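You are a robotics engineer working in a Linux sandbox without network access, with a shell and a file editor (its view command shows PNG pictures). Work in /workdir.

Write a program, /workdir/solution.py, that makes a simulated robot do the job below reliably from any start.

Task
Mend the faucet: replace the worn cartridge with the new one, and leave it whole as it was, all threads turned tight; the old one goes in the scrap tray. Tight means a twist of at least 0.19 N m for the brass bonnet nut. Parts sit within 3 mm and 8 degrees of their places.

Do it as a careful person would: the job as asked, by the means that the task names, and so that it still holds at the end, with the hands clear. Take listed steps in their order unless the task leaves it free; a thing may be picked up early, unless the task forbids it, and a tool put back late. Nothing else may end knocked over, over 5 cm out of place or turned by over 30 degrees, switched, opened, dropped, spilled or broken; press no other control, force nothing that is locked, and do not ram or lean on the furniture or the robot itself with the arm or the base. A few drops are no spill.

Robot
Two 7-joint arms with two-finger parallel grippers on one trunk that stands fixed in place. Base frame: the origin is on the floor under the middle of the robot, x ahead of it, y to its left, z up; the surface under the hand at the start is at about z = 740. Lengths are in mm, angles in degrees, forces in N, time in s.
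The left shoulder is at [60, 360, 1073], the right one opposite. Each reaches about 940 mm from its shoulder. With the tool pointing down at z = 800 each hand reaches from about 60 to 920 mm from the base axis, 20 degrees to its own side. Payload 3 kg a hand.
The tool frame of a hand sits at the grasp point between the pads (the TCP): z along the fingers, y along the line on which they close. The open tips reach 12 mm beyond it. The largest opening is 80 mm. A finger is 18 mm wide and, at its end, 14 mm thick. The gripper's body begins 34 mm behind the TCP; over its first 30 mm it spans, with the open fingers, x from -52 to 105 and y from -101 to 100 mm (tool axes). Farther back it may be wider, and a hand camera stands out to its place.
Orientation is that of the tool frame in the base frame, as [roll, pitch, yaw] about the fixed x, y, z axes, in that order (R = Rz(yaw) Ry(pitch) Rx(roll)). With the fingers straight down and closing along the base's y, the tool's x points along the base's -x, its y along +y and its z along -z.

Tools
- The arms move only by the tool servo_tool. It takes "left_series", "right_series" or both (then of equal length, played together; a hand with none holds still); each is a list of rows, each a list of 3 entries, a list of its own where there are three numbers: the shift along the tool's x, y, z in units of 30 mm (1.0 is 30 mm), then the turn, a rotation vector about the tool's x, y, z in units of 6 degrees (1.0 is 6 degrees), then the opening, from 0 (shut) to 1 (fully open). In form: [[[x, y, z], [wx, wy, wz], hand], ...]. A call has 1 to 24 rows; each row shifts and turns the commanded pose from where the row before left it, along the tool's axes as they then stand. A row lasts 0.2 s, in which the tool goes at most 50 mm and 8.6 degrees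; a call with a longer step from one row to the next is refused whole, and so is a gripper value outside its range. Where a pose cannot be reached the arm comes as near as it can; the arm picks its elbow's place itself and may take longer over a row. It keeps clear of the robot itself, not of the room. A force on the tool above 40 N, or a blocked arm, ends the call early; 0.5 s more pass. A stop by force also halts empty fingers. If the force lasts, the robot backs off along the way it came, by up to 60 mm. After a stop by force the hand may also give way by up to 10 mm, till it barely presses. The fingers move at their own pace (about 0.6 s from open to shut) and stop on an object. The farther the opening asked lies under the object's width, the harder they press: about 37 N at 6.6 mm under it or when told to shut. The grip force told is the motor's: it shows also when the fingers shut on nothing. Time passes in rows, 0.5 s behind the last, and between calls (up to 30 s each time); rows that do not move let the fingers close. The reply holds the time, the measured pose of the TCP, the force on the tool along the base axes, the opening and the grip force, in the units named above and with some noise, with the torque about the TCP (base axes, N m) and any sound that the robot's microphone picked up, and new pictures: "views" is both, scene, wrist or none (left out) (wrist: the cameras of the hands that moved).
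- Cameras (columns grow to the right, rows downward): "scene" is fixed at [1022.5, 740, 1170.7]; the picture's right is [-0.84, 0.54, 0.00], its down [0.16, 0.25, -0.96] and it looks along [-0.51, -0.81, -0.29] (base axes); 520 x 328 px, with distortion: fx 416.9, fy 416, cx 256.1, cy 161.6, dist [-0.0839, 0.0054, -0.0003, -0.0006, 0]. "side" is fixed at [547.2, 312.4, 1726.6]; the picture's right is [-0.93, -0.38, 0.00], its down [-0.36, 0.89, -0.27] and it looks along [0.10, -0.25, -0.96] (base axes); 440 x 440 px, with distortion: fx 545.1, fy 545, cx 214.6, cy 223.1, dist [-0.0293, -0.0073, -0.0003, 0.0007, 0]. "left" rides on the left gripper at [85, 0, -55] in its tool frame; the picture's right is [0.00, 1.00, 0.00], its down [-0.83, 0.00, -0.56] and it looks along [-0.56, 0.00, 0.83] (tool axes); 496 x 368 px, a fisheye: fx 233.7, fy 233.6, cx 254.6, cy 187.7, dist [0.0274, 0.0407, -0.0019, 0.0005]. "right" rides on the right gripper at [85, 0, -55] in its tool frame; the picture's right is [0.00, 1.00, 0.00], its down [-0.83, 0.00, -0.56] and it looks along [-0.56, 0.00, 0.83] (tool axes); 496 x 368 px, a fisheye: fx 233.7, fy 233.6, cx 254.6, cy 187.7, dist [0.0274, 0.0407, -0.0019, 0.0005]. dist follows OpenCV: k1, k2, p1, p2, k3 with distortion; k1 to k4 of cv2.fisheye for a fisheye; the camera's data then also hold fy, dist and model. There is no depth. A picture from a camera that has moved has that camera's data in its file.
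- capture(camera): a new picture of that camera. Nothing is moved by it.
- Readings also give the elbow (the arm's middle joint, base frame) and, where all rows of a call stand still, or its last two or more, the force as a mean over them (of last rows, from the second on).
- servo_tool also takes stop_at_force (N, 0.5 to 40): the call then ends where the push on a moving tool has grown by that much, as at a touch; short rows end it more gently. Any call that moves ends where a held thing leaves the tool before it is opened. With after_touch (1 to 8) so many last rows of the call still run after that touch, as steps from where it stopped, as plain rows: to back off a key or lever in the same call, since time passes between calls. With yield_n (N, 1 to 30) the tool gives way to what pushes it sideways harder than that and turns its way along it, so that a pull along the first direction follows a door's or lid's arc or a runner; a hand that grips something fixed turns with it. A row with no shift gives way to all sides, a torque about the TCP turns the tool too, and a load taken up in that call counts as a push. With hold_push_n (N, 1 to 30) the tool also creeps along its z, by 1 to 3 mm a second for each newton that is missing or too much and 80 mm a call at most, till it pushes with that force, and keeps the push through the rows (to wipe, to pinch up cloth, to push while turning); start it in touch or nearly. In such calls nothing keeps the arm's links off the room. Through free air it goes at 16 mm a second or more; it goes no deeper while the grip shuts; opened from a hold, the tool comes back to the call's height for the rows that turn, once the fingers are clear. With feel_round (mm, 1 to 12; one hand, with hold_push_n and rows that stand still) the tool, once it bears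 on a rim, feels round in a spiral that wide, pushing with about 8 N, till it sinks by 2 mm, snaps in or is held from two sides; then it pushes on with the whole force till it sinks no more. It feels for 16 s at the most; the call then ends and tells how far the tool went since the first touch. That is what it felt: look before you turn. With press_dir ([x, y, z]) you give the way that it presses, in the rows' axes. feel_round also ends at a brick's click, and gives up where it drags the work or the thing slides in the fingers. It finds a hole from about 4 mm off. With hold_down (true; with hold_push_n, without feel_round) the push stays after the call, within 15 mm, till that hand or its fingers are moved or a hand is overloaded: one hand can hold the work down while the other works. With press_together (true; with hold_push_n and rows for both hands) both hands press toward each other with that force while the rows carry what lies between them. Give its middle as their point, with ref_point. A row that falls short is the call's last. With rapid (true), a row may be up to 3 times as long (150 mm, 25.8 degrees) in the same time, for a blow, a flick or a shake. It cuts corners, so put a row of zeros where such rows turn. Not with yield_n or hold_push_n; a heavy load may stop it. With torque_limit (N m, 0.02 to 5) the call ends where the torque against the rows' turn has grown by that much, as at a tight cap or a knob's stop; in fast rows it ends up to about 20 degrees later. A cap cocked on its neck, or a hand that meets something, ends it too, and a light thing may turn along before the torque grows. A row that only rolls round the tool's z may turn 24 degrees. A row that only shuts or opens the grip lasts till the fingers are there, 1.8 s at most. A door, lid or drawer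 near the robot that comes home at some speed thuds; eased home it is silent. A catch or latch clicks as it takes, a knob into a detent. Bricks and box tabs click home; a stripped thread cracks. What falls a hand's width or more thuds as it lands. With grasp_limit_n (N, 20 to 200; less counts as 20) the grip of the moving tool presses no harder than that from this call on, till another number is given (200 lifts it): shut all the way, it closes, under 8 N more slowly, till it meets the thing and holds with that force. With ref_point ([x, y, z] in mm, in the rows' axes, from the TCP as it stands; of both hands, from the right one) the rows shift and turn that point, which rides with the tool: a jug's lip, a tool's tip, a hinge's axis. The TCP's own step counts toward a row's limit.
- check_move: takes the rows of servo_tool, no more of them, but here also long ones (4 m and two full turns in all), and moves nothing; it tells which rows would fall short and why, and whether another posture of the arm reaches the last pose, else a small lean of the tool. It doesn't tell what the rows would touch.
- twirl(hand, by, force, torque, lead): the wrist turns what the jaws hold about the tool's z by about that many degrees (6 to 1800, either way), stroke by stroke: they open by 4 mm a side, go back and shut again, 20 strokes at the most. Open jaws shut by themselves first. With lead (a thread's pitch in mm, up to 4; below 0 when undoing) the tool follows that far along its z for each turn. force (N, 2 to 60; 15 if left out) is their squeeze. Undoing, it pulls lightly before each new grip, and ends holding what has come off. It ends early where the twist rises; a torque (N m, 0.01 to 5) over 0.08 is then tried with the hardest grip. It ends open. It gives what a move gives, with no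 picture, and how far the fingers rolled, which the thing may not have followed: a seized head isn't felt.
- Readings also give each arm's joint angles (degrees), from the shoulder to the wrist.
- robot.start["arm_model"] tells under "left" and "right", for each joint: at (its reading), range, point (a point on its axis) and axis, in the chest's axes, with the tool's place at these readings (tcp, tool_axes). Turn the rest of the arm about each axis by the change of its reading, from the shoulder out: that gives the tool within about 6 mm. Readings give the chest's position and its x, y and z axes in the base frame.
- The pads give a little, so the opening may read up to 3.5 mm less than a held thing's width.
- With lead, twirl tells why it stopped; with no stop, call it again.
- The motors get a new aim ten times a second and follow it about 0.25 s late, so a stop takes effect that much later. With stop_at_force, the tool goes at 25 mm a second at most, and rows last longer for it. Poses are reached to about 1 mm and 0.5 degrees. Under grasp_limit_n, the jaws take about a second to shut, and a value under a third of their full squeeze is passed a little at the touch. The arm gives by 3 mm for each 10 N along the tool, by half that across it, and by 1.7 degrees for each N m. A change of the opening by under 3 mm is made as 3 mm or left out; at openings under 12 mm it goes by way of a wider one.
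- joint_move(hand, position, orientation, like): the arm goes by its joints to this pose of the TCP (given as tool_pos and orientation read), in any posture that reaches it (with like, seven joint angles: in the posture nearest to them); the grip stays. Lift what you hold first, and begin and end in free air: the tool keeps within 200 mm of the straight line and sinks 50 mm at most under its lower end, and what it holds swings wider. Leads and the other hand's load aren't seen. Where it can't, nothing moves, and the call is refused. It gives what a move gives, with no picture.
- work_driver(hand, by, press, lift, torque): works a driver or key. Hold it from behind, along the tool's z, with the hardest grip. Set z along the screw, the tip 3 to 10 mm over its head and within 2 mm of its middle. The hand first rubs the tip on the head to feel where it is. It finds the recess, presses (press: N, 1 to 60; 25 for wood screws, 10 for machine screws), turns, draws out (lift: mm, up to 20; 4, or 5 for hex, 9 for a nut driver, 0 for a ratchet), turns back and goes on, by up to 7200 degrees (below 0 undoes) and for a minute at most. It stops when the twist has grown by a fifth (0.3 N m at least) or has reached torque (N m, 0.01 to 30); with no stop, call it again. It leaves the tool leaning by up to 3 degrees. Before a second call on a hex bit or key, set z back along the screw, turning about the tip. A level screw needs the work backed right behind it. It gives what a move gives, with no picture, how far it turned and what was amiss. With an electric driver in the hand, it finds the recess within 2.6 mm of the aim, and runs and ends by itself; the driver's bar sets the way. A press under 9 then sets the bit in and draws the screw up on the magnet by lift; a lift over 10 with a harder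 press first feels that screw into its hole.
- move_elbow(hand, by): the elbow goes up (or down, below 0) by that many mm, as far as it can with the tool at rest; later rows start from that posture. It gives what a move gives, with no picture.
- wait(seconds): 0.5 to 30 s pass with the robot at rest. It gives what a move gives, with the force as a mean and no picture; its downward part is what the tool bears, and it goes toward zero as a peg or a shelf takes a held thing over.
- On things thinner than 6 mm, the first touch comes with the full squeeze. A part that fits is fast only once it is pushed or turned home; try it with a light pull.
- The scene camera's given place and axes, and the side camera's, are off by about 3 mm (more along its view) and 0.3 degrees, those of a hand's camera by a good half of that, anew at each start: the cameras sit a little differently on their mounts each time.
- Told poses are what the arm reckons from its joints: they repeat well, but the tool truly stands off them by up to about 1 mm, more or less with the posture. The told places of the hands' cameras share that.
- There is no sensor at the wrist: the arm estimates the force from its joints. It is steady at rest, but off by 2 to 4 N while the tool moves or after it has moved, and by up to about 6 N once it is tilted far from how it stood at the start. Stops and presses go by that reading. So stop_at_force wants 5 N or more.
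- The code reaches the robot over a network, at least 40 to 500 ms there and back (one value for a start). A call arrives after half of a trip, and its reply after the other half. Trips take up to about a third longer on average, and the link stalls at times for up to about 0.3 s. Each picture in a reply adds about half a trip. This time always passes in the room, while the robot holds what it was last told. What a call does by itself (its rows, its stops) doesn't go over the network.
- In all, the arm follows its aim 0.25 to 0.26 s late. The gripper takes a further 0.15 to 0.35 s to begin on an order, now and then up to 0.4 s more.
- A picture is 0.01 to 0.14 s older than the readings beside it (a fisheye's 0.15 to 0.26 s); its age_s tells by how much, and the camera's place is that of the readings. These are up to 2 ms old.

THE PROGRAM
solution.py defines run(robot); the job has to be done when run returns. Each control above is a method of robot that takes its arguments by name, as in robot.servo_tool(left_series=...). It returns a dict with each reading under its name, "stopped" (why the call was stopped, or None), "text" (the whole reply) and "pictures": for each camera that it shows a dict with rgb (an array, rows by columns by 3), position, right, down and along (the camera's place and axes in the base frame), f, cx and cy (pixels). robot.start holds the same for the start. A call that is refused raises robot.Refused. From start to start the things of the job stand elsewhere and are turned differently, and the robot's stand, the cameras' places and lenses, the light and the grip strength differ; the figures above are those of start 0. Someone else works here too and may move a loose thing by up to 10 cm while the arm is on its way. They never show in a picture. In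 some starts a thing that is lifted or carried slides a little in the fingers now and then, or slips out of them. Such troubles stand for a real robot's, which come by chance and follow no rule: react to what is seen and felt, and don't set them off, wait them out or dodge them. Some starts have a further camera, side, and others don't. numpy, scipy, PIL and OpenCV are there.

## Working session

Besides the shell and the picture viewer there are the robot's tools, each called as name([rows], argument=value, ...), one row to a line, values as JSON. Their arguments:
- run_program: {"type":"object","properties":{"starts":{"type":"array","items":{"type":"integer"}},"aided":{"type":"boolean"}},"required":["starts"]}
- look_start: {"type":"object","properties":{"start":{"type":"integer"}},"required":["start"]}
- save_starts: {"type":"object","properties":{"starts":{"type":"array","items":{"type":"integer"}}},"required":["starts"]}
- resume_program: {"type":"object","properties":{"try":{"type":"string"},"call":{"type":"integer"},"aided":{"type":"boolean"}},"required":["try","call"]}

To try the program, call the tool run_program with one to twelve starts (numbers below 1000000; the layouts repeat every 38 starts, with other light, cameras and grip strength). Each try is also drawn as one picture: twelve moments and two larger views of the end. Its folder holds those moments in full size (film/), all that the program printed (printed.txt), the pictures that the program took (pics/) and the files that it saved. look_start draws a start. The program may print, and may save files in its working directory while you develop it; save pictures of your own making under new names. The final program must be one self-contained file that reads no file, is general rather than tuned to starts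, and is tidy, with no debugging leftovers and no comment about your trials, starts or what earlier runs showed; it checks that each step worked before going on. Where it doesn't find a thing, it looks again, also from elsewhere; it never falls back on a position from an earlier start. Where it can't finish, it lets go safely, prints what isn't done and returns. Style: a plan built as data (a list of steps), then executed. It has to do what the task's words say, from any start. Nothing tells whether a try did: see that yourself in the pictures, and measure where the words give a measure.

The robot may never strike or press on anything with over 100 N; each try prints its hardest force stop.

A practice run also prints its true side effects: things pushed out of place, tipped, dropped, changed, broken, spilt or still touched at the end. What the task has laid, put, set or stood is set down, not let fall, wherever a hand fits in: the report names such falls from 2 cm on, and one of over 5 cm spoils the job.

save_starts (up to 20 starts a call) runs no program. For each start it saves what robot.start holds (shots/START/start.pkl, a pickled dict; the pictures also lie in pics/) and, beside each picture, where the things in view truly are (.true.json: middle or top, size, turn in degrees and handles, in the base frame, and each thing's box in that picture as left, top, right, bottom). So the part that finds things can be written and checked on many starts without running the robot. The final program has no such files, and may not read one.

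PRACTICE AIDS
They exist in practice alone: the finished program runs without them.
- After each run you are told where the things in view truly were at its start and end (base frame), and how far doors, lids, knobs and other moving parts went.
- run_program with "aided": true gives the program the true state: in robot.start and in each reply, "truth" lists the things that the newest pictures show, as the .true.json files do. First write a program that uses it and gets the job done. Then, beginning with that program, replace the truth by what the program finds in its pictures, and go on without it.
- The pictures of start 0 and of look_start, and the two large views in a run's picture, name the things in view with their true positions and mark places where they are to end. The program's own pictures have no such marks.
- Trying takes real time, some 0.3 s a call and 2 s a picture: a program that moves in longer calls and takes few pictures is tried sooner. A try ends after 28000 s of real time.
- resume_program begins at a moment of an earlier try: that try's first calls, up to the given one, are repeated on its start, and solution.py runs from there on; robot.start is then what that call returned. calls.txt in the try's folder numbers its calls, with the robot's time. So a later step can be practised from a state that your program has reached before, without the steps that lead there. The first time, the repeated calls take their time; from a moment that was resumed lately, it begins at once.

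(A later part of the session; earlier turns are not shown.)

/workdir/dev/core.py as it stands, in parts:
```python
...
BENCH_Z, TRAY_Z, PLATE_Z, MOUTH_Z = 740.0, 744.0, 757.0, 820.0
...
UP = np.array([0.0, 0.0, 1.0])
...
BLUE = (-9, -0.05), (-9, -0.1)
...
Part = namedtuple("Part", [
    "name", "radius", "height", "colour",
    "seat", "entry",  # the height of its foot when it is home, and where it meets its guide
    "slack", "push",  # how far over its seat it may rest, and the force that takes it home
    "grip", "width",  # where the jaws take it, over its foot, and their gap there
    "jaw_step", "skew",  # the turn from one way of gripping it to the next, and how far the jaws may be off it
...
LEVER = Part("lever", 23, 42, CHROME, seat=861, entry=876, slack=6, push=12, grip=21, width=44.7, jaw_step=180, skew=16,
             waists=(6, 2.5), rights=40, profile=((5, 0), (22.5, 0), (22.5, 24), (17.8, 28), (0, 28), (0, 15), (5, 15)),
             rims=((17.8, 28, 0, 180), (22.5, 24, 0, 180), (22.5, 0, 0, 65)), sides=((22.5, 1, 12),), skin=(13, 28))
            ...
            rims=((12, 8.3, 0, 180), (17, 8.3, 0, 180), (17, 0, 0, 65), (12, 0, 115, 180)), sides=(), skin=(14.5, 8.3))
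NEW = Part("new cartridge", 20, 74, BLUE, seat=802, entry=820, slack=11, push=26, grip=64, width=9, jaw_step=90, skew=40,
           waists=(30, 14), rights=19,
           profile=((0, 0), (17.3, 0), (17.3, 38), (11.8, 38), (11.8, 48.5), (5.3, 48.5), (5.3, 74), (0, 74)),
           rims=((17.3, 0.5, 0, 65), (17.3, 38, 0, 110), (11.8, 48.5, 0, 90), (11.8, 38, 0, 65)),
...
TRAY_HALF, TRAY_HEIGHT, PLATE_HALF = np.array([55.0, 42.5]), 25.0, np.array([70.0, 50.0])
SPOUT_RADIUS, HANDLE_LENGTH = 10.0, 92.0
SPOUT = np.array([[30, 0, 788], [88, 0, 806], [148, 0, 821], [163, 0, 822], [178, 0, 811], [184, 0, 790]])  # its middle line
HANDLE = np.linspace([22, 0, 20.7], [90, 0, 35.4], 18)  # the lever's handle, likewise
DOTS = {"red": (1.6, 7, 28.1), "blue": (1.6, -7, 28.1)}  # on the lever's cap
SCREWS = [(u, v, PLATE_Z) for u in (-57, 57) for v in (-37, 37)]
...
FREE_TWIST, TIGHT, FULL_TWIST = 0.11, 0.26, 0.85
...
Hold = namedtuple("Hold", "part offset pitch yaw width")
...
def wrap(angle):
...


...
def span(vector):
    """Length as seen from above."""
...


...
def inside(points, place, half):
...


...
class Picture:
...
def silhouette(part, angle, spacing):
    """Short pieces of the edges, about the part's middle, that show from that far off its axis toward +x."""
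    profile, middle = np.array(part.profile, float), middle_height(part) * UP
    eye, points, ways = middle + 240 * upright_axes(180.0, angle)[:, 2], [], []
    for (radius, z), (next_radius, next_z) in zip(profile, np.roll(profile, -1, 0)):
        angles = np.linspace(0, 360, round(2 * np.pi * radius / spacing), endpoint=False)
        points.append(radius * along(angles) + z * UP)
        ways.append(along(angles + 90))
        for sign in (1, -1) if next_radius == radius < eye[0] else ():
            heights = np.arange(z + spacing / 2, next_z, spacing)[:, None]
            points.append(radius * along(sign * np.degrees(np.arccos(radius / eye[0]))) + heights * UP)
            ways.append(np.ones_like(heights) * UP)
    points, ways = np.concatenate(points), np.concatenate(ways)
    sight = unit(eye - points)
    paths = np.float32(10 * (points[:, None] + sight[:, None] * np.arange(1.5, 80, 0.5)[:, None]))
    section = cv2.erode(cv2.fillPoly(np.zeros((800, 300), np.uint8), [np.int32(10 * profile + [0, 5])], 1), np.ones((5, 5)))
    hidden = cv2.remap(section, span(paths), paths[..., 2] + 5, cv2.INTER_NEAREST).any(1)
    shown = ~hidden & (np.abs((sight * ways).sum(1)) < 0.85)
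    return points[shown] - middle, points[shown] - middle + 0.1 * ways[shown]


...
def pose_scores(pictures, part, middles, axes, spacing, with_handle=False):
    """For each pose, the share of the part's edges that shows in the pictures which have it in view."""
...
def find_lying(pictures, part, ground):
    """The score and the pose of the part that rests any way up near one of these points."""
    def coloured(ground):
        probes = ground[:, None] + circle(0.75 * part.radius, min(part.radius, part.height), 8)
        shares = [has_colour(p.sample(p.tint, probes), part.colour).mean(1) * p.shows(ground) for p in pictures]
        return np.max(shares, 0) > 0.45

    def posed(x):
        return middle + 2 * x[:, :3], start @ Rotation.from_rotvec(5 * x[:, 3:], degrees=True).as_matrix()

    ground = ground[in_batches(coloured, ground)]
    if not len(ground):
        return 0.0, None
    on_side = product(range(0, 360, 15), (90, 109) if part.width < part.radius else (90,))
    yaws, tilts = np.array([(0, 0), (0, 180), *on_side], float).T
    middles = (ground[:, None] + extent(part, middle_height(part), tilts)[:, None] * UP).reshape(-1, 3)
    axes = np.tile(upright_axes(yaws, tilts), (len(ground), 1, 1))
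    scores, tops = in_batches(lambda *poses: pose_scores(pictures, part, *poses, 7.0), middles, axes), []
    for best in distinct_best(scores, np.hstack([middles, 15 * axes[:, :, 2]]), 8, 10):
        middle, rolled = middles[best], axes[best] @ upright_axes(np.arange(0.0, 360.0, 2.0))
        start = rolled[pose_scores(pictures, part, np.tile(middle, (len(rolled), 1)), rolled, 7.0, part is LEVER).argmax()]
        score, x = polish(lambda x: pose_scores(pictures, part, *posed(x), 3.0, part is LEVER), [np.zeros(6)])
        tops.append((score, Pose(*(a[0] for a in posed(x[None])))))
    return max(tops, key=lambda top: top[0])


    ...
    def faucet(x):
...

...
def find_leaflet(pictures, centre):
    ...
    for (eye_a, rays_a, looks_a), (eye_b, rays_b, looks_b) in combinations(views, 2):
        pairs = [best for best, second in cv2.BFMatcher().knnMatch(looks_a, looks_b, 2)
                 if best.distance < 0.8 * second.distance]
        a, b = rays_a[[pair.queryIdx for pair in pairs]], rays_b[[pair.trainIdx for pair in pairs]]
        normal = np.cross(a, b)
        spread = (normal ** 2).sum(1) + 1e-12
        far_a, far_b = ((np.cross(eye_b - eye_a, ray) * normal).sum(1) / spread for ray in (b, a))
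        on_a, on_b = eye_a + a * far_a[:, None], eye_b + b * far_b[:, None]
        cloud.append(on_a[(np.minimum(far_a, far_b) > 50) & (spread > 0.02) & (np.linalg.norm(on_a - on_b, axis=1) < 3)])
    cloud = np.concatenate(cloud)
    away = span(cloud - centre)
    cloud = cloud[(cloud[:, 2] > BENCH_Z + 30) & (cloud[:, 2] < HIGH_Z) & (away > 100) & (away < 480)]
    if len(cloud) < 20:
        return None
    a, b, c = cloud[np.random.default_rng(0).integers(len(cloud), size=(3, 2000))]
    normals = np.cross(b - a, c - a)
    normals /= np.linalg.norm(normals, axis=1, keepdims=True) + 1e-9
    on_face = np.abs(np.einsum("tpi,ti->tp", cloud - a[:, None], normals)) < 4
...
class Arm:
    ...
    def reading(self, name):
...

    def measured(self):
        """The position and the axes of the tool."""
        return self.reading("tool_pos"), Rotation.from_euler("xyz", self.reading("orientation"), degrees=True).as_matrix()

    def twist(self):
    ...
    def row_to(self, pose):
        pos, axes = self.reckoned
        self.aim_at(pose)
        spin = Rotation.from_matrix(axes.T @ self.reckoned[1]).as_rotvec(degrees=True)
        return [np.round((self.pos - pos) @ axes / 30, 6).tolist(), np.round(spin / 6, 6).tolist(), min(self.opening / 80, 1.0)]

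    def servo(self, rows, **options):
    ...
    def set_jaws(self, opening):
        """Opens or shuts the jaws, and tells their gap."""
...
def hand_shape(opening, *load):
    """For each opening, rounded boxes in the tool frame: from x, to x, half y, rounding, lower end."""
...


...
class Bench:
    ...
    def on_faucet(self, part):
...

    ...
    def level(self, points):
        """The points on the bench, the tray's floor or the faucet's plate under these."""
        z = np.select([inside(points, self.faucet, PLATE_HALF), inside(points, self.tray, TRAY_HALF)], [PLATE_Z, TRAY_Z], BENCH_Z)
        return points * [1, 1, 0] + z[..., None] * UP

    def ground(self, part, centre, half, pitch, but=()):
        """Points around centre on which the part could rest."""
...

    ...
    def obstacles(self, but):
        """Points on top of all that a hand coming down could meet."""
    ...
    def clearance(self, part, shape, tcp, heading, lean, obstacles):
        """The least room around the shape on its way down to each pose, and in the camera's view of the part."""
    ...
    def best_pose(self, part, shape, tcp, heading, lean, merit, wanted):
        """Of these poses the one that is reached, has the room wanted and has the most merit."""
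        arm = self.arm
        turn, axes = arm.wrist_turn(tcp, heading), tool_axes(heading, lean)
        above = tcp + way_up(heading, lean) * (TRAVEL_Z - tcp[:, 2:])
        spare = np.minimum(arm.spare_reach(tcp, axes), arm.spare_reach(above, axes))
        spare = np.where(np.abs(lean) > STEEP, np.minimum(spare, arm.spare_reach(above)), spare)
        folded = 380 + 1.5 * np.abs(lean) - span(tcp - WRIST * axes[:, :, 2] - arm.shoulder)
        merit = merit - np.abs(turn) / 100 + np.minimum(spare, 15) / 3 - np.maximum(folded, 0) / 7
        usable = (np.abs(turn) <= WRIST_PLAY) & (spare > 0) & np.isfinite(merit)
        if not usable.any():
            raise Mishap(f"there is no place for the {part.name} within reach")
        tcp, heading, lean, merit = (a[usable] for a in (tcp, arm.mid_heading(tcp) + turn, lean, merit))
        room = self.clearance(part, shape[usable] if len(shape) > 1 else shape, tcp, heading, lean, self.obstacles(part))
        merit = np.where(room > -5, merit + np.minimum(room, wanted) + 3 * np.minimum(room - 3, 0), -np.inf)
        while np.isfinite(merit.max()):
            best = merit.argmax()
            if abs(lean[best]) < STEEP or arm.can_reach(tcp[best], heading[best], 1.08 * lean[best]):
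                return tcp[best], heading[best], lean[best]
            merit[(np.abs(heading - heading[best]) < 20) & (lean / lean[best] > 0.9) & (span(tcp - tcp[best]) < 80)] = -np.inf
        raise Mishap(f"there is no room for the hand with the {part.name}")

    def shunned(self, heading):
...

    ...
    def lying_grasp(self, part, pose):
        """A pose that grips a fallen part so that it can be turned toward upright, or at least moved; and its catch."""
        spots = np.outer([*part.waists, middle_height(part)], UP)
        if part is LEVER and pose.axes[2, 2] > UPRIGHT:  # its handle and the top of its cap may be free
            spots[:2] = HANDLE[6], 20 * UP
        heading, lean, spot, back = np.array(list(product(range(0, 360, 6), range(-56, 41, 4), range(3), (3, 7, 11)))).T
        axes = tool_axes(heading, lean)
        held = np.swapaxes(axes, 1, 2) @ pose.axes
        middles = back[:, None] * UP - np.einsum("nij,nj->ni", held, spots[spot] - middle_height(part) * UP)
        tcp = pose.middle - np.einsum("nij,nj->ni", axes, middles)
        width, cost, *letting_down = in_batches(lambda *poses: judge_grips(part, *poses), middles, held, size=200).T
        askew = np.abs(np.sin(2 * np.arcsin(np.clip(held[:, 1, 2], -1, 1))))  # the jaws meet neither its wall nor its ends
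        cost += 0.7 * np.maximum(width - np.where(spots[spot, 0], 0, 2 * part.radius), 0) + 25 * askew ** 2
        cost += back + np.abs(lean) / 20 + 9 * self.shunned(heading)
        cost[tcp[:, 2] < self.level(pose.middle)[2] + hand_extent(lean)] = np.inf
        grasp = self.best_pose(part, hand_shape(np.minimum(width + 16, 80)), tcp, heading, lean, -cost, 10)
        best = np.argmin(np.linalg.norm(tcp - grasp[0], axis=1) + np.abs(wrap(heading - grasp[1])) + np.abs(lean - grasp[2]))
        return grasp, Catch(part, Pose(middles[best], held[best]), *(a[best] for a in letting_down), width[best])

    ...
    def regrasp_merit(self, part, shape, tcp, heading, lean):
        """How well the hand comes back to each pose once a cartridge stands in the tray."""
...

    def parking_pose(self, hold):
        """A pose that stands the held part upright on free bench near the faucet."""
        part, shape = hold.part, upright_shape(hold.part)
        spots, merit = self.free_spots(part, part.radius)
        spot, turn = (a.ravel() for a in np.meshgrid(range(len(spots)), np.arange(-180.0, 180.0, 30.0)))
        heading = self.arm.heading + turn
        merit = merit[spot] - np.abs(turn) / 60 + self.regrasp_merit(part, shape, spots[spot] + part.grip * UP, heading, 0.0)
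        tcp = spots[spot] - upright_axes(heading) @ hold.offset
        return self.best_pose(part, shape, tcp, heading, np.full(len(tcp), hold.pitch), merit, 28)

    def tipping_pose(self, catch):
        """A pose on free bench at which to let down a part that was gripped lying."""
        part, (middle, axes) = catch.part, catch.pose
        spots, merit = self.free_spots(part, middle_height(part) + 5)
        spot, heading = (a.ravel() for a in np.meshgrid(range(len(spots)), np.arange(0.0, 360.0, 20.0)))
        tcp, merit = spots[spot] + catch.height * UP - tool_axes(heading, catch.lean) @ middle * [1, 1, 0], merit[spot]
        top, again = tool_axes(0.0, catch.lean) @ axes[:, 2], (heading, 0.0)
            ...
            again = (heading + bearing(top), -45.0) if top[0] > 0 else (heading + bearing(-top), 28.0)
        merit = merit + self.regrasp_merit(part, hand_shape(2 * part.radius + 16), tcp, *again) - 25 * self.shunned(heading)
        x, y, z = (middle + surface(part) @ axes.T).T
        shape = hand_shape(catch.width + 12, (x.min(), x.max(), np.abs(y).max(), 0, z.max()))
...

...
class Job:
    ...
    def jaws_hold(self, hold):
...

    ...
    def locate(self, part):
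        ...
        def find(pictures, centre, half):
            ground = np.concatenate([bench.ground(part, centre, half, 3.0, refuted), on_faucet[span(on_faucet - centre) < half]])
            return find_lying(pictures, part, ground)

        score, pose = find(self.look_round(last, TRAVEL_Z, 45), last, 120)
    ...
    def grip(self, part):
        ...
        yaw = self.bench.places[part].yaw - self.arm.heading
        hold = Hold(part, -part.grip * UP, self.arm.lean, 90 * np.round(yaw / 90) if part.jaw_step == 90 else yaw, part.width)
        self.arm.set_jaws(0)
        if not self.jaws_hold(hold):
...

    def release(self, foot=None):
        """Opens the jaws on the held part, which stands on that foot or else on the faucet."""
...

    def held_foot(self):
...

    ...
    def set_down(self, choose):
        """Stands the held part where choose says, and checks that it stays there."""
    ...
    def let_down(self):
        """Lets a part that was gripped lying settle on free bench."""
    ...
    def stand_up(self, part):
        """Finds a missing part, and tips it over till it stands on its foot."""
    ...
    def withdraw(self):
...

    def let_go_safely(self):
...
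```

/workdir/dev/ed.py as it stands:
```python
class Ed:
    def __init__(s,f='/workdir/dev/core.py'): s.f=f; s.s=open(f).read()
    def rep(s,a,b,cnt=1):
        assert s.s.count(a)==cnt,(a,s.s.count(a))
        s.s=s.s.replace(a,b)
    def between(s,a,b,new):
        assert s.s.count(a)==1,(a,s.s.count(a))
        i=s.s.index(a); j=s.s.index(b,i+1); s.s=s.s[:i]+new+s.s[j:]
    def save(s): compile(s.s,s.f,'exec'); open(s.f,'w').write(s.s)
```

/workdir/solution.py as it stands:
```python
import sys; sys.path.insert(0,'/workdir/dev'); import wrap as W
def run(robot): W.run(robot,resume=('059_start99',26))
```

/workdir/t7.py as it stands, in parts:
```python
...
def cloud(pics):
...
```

```bash
cd /workdir; cat > e1.py <<'EOF'
import sys; sys.path.insert(0,'dev')
from ed import Ed
e=Ed()
e.between('''    def recover(self):''','''    def lay_aside''','''    def free_hand(self):
        """Lets go of a part that has slipped, was gripped lying or sits on the faucet."""
        hold = self.hold
        if hold and not self.jaws_hold(hold):
            self.missing[hold.part], self.hold = self.arm.pos, None
            self.arm.set_jaws(80)
        elif isinstance(hold, Catch):
            self.let_down()
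        elif hold and span(self.held_foot() - self.bench.faucet.foot) < 15 and self.held_foot()[2] < hold.part.entry:
            self.release()

    def recover(self):
        """Has every part that was lost standing again."""
        self.free_hand()
        for part in list(self.missing):
            self.stand_up(part)

''')
e.between('''    def let_go_safely(self):''','''PLAN = [''','''    def let_go_safely(self):
        self.free_hand()
        if self.hold:
            self.set_down(self.bench.parking_pose)
        if self.bench:
            self.withdraw()


''')
e.rep('''            if twists[-1] > FULL_TWIST or np.sum(np.array(twists) > TIGHT) > 30:
''','''            pushed_aside = span(self.arm.reading("wrist_force")) > 18  # the jaws ride over its corners
            if twists[-1] > FULL_TWIST or np.sum(np.array(twists) > TIGHT) > (5 if pushed_aside else 30):
''')
e.save()
EOF
python3 e1.py; awk 'length>120{print FILENAME": "FNR": "length}' dev/core.py | tr '\n' ' '; python3 -m pyflakes dev/core.py 2>&1 | head; python3 - <<'EOF'
import ast,re
s=open('/workdir/dev/core.py').read(); t=ast.parse(s)
names=set()
for n in ast.walk(t):
    if isinstance(n,(ast.FunctionDef,ast.ClassDef)): names.add(n.name)
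    if isinstance(n,ast.Name) and isinstance(n.ctx,ast.Store): names.add(n.id)
    if isinstance(n,ast.Attribute) and isinstance(n.ctx,ast.Store): names.add(n.attr)
    if isinstance(n,ast.arg): names.add(n.arg)
print([n for n in names if len(re.findall(r'\b'+n+r'\b',s))<2])
for f in ast.walk(t):
    if isinstance(f,ast.FunctionDef):
        st={n.id for n in ast.walk(f) if isinstance(n,ast.Name) and isinstance(n.ctx,ast.Store)}|{a.arg for a in f.args.args}
        ld={n.id for n in ast.walk(f) if isinstance(n,ast.Name) and isinstance(n.ctx,ast.Load)}
        u=st-ld-{'_','self'}
        if u: print(f.name,u)
EOF
```

```text
dev/core.py: 68: 121 dev/core.py: 77: 125 dev/core.py: 349: 124 dev/core.py: 406: 123 dev/core.py: 597: 121 dev/core.py: 636: 122 dev/core.py: 675: 128 dev/core.py: 823: 130 dev/core.py: 905: 121 dev/core.py: 911: 126 dev/core.py: 946: 123 dev/core.py: 951: 125 dev/core.py: 979: 125 dev/core.py: 992: 124 dev/core.py: 1130: 129 dev/core.py: 1206: 126 
python3.13: No module named pyflakes
['run']
```

```bash
cd /workdir; cat > e1.py <<'EOF'
import sys; sys.path.insert(0,'dev')
from ed import Ed
e=Ed()
e.rep('''NEW = Part("new cartridge", 20, 74, BLUE, seat=802, entry=820, slack=11, push=26, grip=64, width=9, jaw_step=90, skew=40,
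           waists=(30, 14), rights=19,
''','''NEW = Part("new cartridge", 20, 74, BLUE, seat=802, entry=820, slack=11, push=26, grip=64, width=9, jaw_step=90,
           skew=40, waists=(30, 14), rights=19,
''')
e.rep('''SPOUT = np.array([[30, 0, 788], [88, 0, 806], [148, 0, 821], [163, 0, 822], [178, 0, 811], [184, 0, 790]])  # its middle line
HANDLE = np.linspace([22, 0, 20.7], [90, 0, 35.4], 18)  # the lever's handle, likewise
''','''# The middle lines of the spout and of the lever's handle.
SPOUT = np.array([[30, 0, 788], [88, 0, 806], [148, 0, 821], [163, 0, 822], [178, 0, 811], [184, 0, 790]])
HANDLE = np.linspace([22, 0, 20.7], [90, 0, 35.4], 18)
''')
e.rep('''    section = cv2.erode(cv2.fillPoly(np.zeros((800, 300), np.uint8), [np.int32(10 * profile + [0, 5])], 1), np.ones((5, 5)))
    hidden = cv2.remap(section, span(paths)''','''    section = cv2.fillPoly(np.zeros((800, 300), np.uint8), [np.int32(10 * profile + [0, 5])], 1)
    hidden = cv2.remap(cv2.erode(section, np.ones((5, 5))), span(paths)''')
e.rep('''        start = rolled[pose_scores(pictures, part, np.tile(middle, (len(rolled), 1)), rolled, 7.0, part is LEVER).argmax()]
''','''        fits = pose_scores(pictures, part, np.tile(middle, (len(rolled), 1)), rolled, 7.0, part is LEVER)
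        start = rolled[fits.argmax()]
''')
e.rep('''        cloud.append(on_a[(np.minimum(far_a, far_b) > 50) & (spread > 0.02) & (np.linalg.norm(on_a - on_b, axis=1) < 3)])
''','''        meet = (spread > 0.02) & (np.linalg.norm(on_a - on_b, axis=1) < 3)
        cloud.append(on_a[meet & (np.minimum(far_a, far_b) > 50)])
''')
e.rep('''        return self.reading("tool_pos"), Rotation.from_euler("xyz", self.reading("orientation"), degrees=True).as_matrix()
''','''        axes = Rotation.from_euler("xyz", self.reading("orientation"), degrees=True).as_matrix()
        return self.reading("tool_pos"), axes
''')
e.rep('''        return [np.round((self.pos - pos) @ axes / 30, 6).tolist(), np.round(spin / 6, 6).tolist(), min(self.opening / 80, 1.0)]
''','''        return [*np.round([(self.pos - pos) @ axes / 30, spin / 6], 6).tolist(), min(self.opening / 80, 1.0)]
''')
e.rep('''        z = np.select([inside(points, self.faucet, PLATE_HALF), inside(points, self.tray, TRAY_HALF)], [PLATE_Z, TRAY_Z], BENCH_Z)
''','''        on_plate, in_tray = inside(points, self.faucet, PLATE_HALF), inside(points, self.tray, TRAY_HALF)
        z = np.select([on_plate, in_tray], [PLATE_Z, TRAY_Z], BENCH_Z)
''')
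e.rep('''        room = self.clearance(part, shape[usable] if len(shape) > 1 else shape, tcp, heading, lean, self.obstacles(part))
''','''        shape = shape[usable] if len(shape) > 1 else shape
        room = self.clearance(part, shape, tcp, heading, lean, self.obstacles(part))
''')
e.rep('''            merit[(np.abs(heading - heading[best]) < 20) & (lean / lean[best] > 0.9) & (span(tcp - tcp[best]) < 80)] = -np.inf
''','''            alike = (np.abs(heading - heading[best]) < 20) & (lean / lean[best] > 0.9) & (span(tcp - tcp[best]) < 80)
            merit[alike] = -np.inf
''')
e.rep('''        askew = np.abs(np.sin(2 * np.arcsin(np.clip(held[:, 1, 2], -1, 1))))  # the jaws meet neither its wall nor its ends
''','''        askew = np.sin(2 * np.arcsin(np.clip(held[:, 1, 2], -1, 1)))  # the jaws meet neither its wall nor its ends
''')
e.rep('''        best = np.argmin(np.linalg.norm(tcp - grasp[0], axis=1) + np.abs(wrap(heading - grasp[1])) + np.abs(lean - grasp[2]))
''','''        turned = np.abs(wrap(heading - grasp[1])) + np.abs(lean - grasp[2])
        best = np.argmin(np.linalg.norm(tcp - grasp[0], axis=1) + turned)
''')
e.rep('''        merit = merit[spot] - np.abs(turn) / 60 + self.regrasp_merit(part, shape, spots[spot] + part.grip * UP, heading, 0.0)
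''','''        merit = merit[spot] - np.abs(turn) / 60
        merit += self.regrasp_merit(part, shape, spots[spot] + part.grip * UP, heading, 0.0)
''')
e.rep('''        merit = merit + self.regrasp_merit(part, hand_shape(2 * part.radius + 16), tcp, *again) - 25 * self.shunned(heading)
''','''        merit += self.regrasp_merit(part, hand_shape(2 * part.radius + 16), tcp, *again) - 25 * self.shunned(heading)
''')
e.rep('''            ground = np.concatenate([bench.ground(part, centre, half, 3.0, refuted), on_faucet[span(on_faucet - centre) < half]])
            return find_lying(pictures, part, ground)
''','''            ground = bench.ground(part, centre, half, 3.0, refuted), on_faucet[span(on_faucet - centre) < half]
            return find_lying(pictures, part, np.concatenate(ground))
''')
e.rep('''        hold = Hold(part, -part.grip * UP, self.arm.lean, 90 * np.round(yaw / 90) if part.jaw_step == 90 else yaw, part.width)
''','''        if part.jaw_step == 90:  # the jaws turn a square stem into line
            yaw = 90 * np.round(yaw / 90)
        hold = Hold(part, -part.grip * UP, self.arm.lean, yaw, part.width)
''')
e.save()
EOF
python3 e1.py; awk 'length>120{print FILENAME": "FNR": "length}' dev/core.py; cp dev/core.py solution.py; cp dev/core.py dev/core_v9.py; python3 -c "import solution"
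```

```text
(no output)
```

run_program(starts=[120,121,122,123,124,125,126,127,128,129,130,131], aided=false)

```text
start 120: the program ran to its end; ended at 616 s after 322 calls; force stops 0; side effects: none; picture: runs/061_start120/film.png
truly, at the start (base frame, mm): new cartridge middle [476.0, 3.0, 777.0], turned 50.0 degrees; faucet lever middle [644.0, -35.0, 879.0], turned -135.0 degrees; chrome dome middle [619.0, -60.0, 834.0], turned -135.0 degrees; scrap tray top [560.0, 105.0, 744.0], turned -141.0 degrees; faucet leaflet middle [866.0, -166.0, 873.0], turned -120.0 degrees; scrap tray middle [560.0, 105.0, 752.0], turned -141.0 degrees
truly, at the end (base frame, mm): new cartridge middle [621.0, -61.0, 839.0], turned -135.0 degrees; faucet lever middle [645.0, -35.0, 879.0], turned -135.0 degrees; chrome dome middle [619.0, -60.0, 834.0], turned -135.0 degrees; worn cartridge middle [563.0, 103.0, 781.0], turned -100.0 degrees; scrap tray top [560.0, 105.0, 744.0], turned -141.0 degrees; faucet leaflet middle [866.0, -166.0, 873.0], turned -120.0 degrees; scrap tray middle [560.0, 105.0, 752.0], turned -141.0 degrees; blue liner tile middle [841.0, 155.0, 748.0], turned -45.0 degrees
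The faucet is mended.

start 121: the program ran to its end; ended at 569 s after 326 calls; force stops 0; side effects: none; picture: runs/061_start121/film.png
truly, at the start (base frame, mm): new cartridge middle [392.0, -486.0, 777.0], turned -120.0 degrees; faucet lever middle [531.0, -530.0, 879.0], turned -180.0 degrees; chrome dome middle [495.0, -530.0, 834.0], turned -180.0 degrees; scrap tray top [568.0, -404.0, 744.0], turned -152.0 degrees; scrap tray middle [568.0, -404.0, 752.0], turned -152.0 degrees
truly, at the end (base frame, mm): new cartridge middle [496.0, -532.0, 839.0], turned 180.0 degrees; faucet lever middle [531.0, -530.0, 879.0], turned 180.0 degrees; chrome dome middle [495.0, -530.0, 834.0], turned 180.0 degrees; worn cartridge middle [570.0, -405.0, 781.0], turned -140.0 degrees; scrap tray top [568.0, -404.0, 744.0], turned -152.0 degrees; scrap tray middle [568.0, -404.0, 752.0], turned -152.0 degrees; faucet leaflet middle [600.0, -785.0, 873.0], turned 180.0 degrees; blue liner tile middle [804.0, -535.0, 748.0], turned -90.0 degrees; blue liner tile middle [804.0, -400.0, 748.0], turned -90.0 degrees
The faucet is mended.

start 122: the program ran to its end; ended at 536 s after 316 calls; force stops 0; side effects: none; picture: runs/061_start122/film.png
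truly, at the start (base frame, mm): new cartridge middle [572.0, -262.0, 777.0], turned -135.0 degrees; faucet lever middle [714.0, -106.0, 879.0], turned -135.0 degrees; chrome dome middle [689.0, -131.0, 834.0], turned -135.0 degrees; scrap tray top [624.0, -35.0, 744.0], turned -106.0 degrees; scrap tray middle [624.0, -35.0, 752.0], turned -106.0 degrees; blue liner tile middle [816.0, 180.0, 748.0], turned -45.0 degrees
truly, at the end (base frame, mm): new cartridge middle [691.0, -132.0, 839.0], turned -135.0 degrees; faucet lever middle [715.0, -105.0, 879.0], turned -135.0 degrees; chrome dome middle [689.0, -131.0, 834.0], turned -135.0 degrees; worn cartridge middle [628.0, -36.0, 781.0], turned -100.0 degrees; scrap tray top [624.0, -35.0, 744.0], turned -106.0 degrees; scrap tray middle [624.0, -35.0, 752.0], turned -106.0 degrees; faucet leaflet middle [958.0, -258.0, 873.0], turned -124.0 degrees; blue liner tile middle [911.0, 84.0, 748.0], turned -45.0 degrees
The faucet is mended.

start 123: the program ran to its end; ended at 545 s after 320 calls; force stops 0; side effects: none; picture: runs/061_start123/film.png
truly, at the start (base frame, mm): new cartridge middle [510.0, -20.0, 777.0], turned -27.0 degrees; faucet lever middle [644.0, -35.0, 879.0], turned -135.0 degrees; chrome dome middle [619.0, -60.0, 834.0], turned -135.0 degrees; scrap tray top [717.0, 122.0, 744.0], turned -132.0 degrees; blue liner tile middle [745.0, 250.0, 748.0], turned -45.0 degrees; scrap tray middle [717.0, 122.0, 752.0], turned -132.0 degrees; green tile middle [764.0, 320.0, 745.0], turned -135.0 degrees; patterned tile middle [820.0, 264.0, 745.0], turned 45.0 degrees; blue liner tile middle [841.0, 155.0, 748.0], turned -45.0 degrees
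truly, at the end (base frame, mm): new cartridge middle [620.0, -61.0, 839.0], turned -135.0 degrees; faucet lever middle [644.0, -35.0, 879.0], turned -135.0 degrees; chrome dome middle [619.0, -60.0, 834.0], turned -135.0 degrees; worn cartridge middle [720.0, 120.0, 781.0], turned -150.0 degrees; scrap tray top [717.0, 122.0, 744.0], turned -132.0 degrees; scrap tray middle [717.0, 122.0, 752.0], turned -132.0 degrees; faucet leaflet middle [927.0, -182.0, 873.0], turned -147.0 degrees; blue liner tile middle [841.0, 155.0, 748.0], turned -45.0 degrees
The faucet is mended.

start 124: the program ran to its end; ended at 590 s after 330 calls; force stops 0; side effects: none; picture: runs/061_start124/film.png
truly, at the start (base frame, mm): new cartridge middle [544.0, -137.0, 777.0], turned 86.0 degrees; faucet lever middle [679.0, -70.0, 879.0], turned -135.0 degrees; chrome dome middle [654.0, -95.0, 834.0], turned -135.0 degrees; scrap tray top [790.0, 29.0, 744.0], turned -103.0 degrees; blue liner tile middle [781.0, 215.0, 748.0], turned -45.0 degrees; green tile middle [800.0, 285.0, 745.0], turned -135.0 degrees
truly, at the end (base frame, mm): new cartridge middle [656.0, -97.0, 839.0], turned -135.0 degrees; faucet lever middle [679.0, -70.0, 879.0], turned -135.0 degrees; chrome dome middle [654.0, -95.0, 834.0], turned -136.0 degrees; worn cartridge middle [799.0, 54.0, 781.0], turned 170.0 degrees; scrap tray top [790.0, 29.0, 744.0], turned -103.0 degrees; scrap tray middle [790.0, 29.0, 752.0], turned -103.0 degrees; faucet leaflet middle [977.0, -213.0, 873.0], turned -129.0 degrees; blue liner tile middle [876.0, 119.0, 748.0], turned -45.0 degrees
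The faucet is mended.

start 125: the program ran to its end; ended at 601 s after 315 calls; force stops 0; side effects: none; picture: runs/061_start125/film.png
truly, at the start (base frame, mm): new cartridge middle [466.0, 35.0, 777.0], turned 142.0 degrees; faucet lever middle [530.0, -80.0, 879.0], turned -180.0 degrees; chrome dome middle [495.0, -80.0, 834.0], turned -180.0 degrees; scrap tray top [687.0, -52.0, 744.0], turned -168.0 degrees; faucet leaflet middle [665.0, -285.0, 873.0], turned 179.0 degrees
truly, at the end (base frame, mm): new cartridge middle [496.0, -82.0, 839.0], turned 180.0 degrees; faucet lever middle [531.0, -81.0, 879.0], turned 180.0 degrees; chrome dome middle [495.0, -80.0, 834.0], turned 179.0 degrees; worn cartridge middle [693.0, -45.0, 781.0], turned -170.0 degrees; scrap tray top [687.0, -52.0, 744.0], turned -168.0 degrees; faucet leaflet middle [665.0, -285.0, 873.0], turned 179.0 degrees; scrap tray middle [687.0, -52.0, 752.0], turned -168.0 degrees; blue liner tile middle [804.0, -85.0, 748.0], turned -90.0 degrees
The faucet is mended.

start 126: the program ran to its end; ended at 611 s after 327 calls; force stops 0; side effects: none; picture: runs/061_start126/film.png
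truly, at the start (base frame, mm): new cartridge middle [597.0, -69.0, 777.0], turned 156.0 degrees; faucet lever middle [714.0, -106.0, 879.0], turned -135.0 degrees; chrome dome middle [689.0, -131.0, 834.0], turned -135.0 degrees; scrap tray top [700.0, 50.0, 744.0], turned -131.0 degrees; scrap tray middle [700.0, 50.0, 752.0], turned -131.0 degrees
truly, at the end (base frame, mm): new cartridge middle [691.0, -132.0, 839.0], turned -135.0 degrees; faucet lever middle [715.0, -106.0, 879.0], turned -135.0 degrees; chrome dome middle [689.0, -131.0, 834.0], turned -135.0 degrees; worn cartridge middle [703.0, 47.0, 781.0], turned -120.0 degrees; scrap tray top [700.0, 50.0, 744.0], turned -131.0 degrees; scrap tray middle [700.0, 50.0, 752.0], turned -131.0 degrees; faucet leaflet middle [1004.0, -258.0, 873.0], turned -145.0 degrees; blue liner tile middle [911.0, 84.0, 748.0], turned -45.0 degrees
The faucet is mended.

start 127: the program ran to its end; ended at 579 s after 326 calls; force stops 0; side effects: none; picture: runs/061_start127/film.png
truly, at the start (base frame, mm): new cartridge middle [767.0, -163.0, 777.0], turned 99.0 degrees; faucet lever middle [714.0, -106.0, 879.0], turned -135.0 degrees; chrome dome middle [689.0, -131.0, 834.0], turned -135.0 degrees; scrap tray top [776.0, 81.0, 744.0], turned -142.0 degrees; scrap tray middle [776.0, 81.0, 752.0], turned -142.0 degrees; blue liner tile middle [816.0, 180.0, 748.0], turned -45.0 degrees; green tile middle [835.0, 250.0, 745.0], turned -135.0 degrees
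truly, at the end (base frame, mm): new cartridge middle [691.0, -132.0, 839.0], turned -135.0 degrees; faucet lever middle [715.0, -105.0, 879.0], turned -135.0 degrees; chrome dome middle [689.0, -131.0, 834.0], turned -135.0 degrees; worn cartridge middle [779.0, 75.0, 781.0], turned -156.0 degrees; scrap tray top [776.0, 81.0, 744.0], turned -142.0 degrees; scrap tray middle [776.0, 81.0, 752.0], turned -142.0 degrees; faucet leaflet middle [995.0, -289.0, 873.0], turned -130.0 degrees; blue liner tile middle [911.0, 84.0, 748.0], turned -45.0 degrees
The faucet is mended.

start 128: the program ran to its end; ended at 624 s after 339 calls; force stops 0; side effects: none; picture: runs/061_start128/film.png
truly, at the start (base frame, mm): new cartridge middle [561.0, -7.0, 777.0], turned -37.0 degrees; faucet lever middle [644.0, -35.0, 879.0], turned -135.0 degrees; chrome dome middle [619.0, -60.0, 834.0], turned -135.0 degrees; scrap tray top [610.0, 114.0, 744.0], turned -136.0 degrees; scrap tray middle [610.0, 114.0, 752.0], turned -136.0 degrees; faucet leaflet middle [819.0, -142.0, 873.0], turned -126.0 degrees
truly, at the end (base frame, mm): new cartridge middle [620.0, -61.0, 839.0], turned -135.0 degrees; faucet lever middle [644.0, -35.0, 879.0], turned -135.0 degrees; chrome dome middle [619.0, -60.0, 834.0], turned -135.0 degrees; worn cartridge middle [613.0, 115.0, 781.0], turned -100.0 degrees; scrap tray top [610.0, 114.0, 744.0], turned -136.0 degrees; faucet leaflet middle [819.0, -142.0, 873.0], turned -126.0 degrees; scrap tray middle [610.0, 114.0, 752.0], turned -136.0 degrees; blue liner tile middle [841.0, 155.0, 748.0], turned -45.0 degrees
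While trying to take off the lever: the arm was stopped (stopped in row 6 (right hand): the held thing left the tool; the commanded pose is now the measured one).
The faucet is mended.

start 129: the program ran to its end; ended at 584 s after 352 calls; force stops 0; side effects: none; picture: runs/061_start129/film.png
truly, at the start (base frame, mm): new cartridge middle [775.0, -217.0, 777.0], turned -51.0 degrees; faucet lever middle [714.0, -106.0, 879.0], turned -135.0 degrees; chrome dome middle [689.0, -131.0, 834.0], turned -135.0 degrees; scrap tray top [795.0, 61.0, 744.0], turned -103.0 degrees; scrap tray middle [795.0, 61.0, 752.0], turned -103.0 degrees; blue liner tile middle [816.0, 180.0, 748.0], turned -45.0 degrees; green tile middle [835.0, 250.0, 745.0], turned -135.0 degrees; patterned tile middle [891.0, 194.0, 745.0], turned 45.0 degrees; blue liner tile middle [911.0, 84.0, 748.0], turned -45.0 degrees; green tile middle [891.0, 305.0, 745.0], turned -135.0 degrees; patterned tile middle [947.0, 250.0, 745.0], turned -135.0 degrees; long white tile middle [965.0, 119.0, 745.0], turned -45.0 degrees
truly, at the end (base frame, mm): new cartridge middle [691.0, -132.0, 839.0], turned -135.0 degrees; faucet lever middle [715.0, -106.0, 879.0], turned -135.0 degrees; chrome dome middle [689.0, -131.0, 834.0], turned -93.0 degrees; worn cartridge middle [800.0, 47.0, 781.0], turned -158.0 degrees; scrap tray top [795.0, 61.0, 744.0], turned -103.0 degrees; scrap tray middle [795.0, 61.0, 752.0], turned -103.0 degrees; faucet leaflet middle [1013.0, -255.0, 873.0], turned -133.0 degrees; blue liner tile middle [911.0, 84.0, 748.0], turned -45.0 degrees
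While trying to take off the dome: the arm was stopped (stopped in row 3 (right hand): the held thing left the tool; the commanded pose is now the measured one).
The faucet is mended.

start 130: the program ran to its end; ended at 681 s after 317 calls; force stops 0; side effects: none; picture: runs/061_start130/film.png
truly, at the start (base frame, mm): new cartridge middle [490.0, -99.0, 777.0], turned 22.0 degrees; faucet lever middle [608.0, 0.0, 879.0], turned -135.0 degrees; chrome dome middle [583.0, -25.0, 834.0], turned -135.0 degrees; scrap tray top [418.0, -14.0, 744.0], turned 85.0 degrees; blue liner tile middle [710.0, 286.0, 748.0], turned -45.0 degrees; scrap tray middle [418.0, -14.0, 752.0], turned 85.0 degrees; green tile middle [729.0, 356.0, 745.0], turned -135.0 degrees
truly, at the end (base frame, mm): new cartridge middle [585.0, -26.0, 839.0], turned -135.0 degrees; faucet lever middle [609.0, 0.0, 879.0], turned -135.0 degrees; chrome dome middle [583.0, -25.0, 834.0], turned -135.0 degrees; worn cartridge middle [420.0, -14.0, 781.0], turned -100.0 degrees; scrap tray top [418.0, -14.0, 744.0], turned 85.0 degrees; scrap tray middle [418.0, -14.0, 752.0], turned 85.0 degrees; faucet leaflet middle [907.0, -129.0, 873.0], turned -149.0 degrees; blue liner tile middle [805.0, 190.0, 748.0], turned -45.0 degrees
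The faucet is mended.

start 131: the program ran to its end; ended at 743 s after 371 calls; force stops 0; side effects: none; picture: runs/061_start131/film.png
truly, at the start (base frame, mm): new cartridge middle [690.0, -110.0, 777.0], turned -105.0 degrees; faucet lever middle [780.0, 30.0, 879.0], turned -90.0 degrees; chrome dome middle [780.0, -5.0, 834.0], turned -90.0 degrees; scrap tray top [664.0, 90.0, 744.0], turned -74.0 degrees; blue liner tile middle [650.0, 304.0, 748.0], turned 0.0 degrees; green tile middle [614.0, 367.0, 745.0], turned -90.0 degrees; scrap tray middle [664.0, 90.0, 752.0], turned -74.0 degrees; patterned tile middle [693.0, 367.0, 745.0], turned 90.0 degrees; green tile middle [614.0, 446.0, 745.0], turned -90.0 degrees; blue liner tile middle [785.0, 304.0, 748.0], turned 0.0 degrees; patterned tile middle [693.0, 446.0, 745.0], turned -90.0 degrees; long white tile middle [798.0, 367.0, 745.0], turned 0.0 degrees; long white tile middle [798.0, 446.0, 745.0], turned 0.0 degrees
truly, at the end (base frame, mm): new cartridge middle [782.0, -5.0, 839.0], turned -90.0 degrees; faucet lever middle [780.0, 30.0, 879.0], turned -90.0 degrees; chrome dome middle [780.0, -5.0, 834.0], turned -90.0 degrees; worn cartridge middle [666.0, 93.0, 781.0], turned -100.0 degrees; scrap tray top [664.0, 90.0, 744.0], turned -74.0 degrees; scrap tray middle [664.0, 90.0, 752.0], turned -74.0 degrees; faucet leaflet middle [985.0, 93.0, 873.0], turned -92.0 degrees
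While trying to push the lever back on: the lever did not come between the jaws.
The faucet is mended.
```

View /workdir/runs/061_start129/film.png

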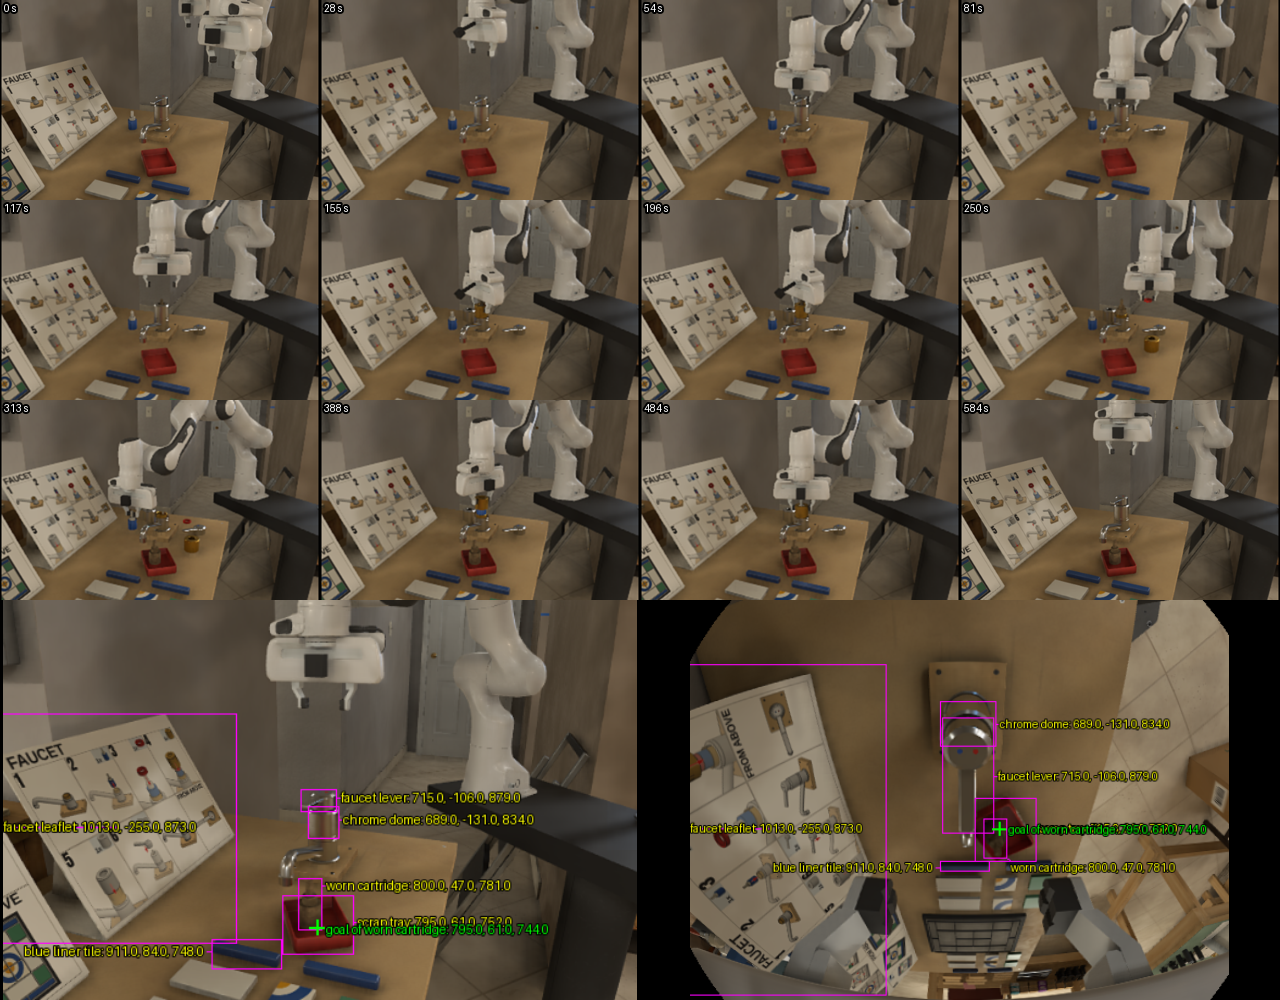

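```bash
cd /workdir; ls runs/061_start129 runs/061_start129/film; sed -n '1,3p;250,256p' runs/061_start129/calls.txt | cut -c1-250; ls runs/061_start129/pics | tail -4
```

```text
runs/061_start129:
calls.txt
film
film.png
pics
printed.txt
solution.py

runs/061_start129/film:
00_0s.png
01_28s.png
02_54s.png
03_81s.png
04_117s.png
05_155s.png
06_196s.png
07_250s.png
08_313s.png
09_388s.png
10_484s.png
11_584s.png
1 1.4 s servo_tool
2 3.2 s servo_tool
3 3.9 s servo_tool
250 421.6 s servo_tool
251 422.7 s servo_tool
252 423.7 s servo_tool
253 424.6 s servo_tool
254 425.6 s servo_tool
255 427.0 s servo_tool
256 428.0 s servo_tool
385_right.json
385_right.png
393_right.json
393_right.png
```

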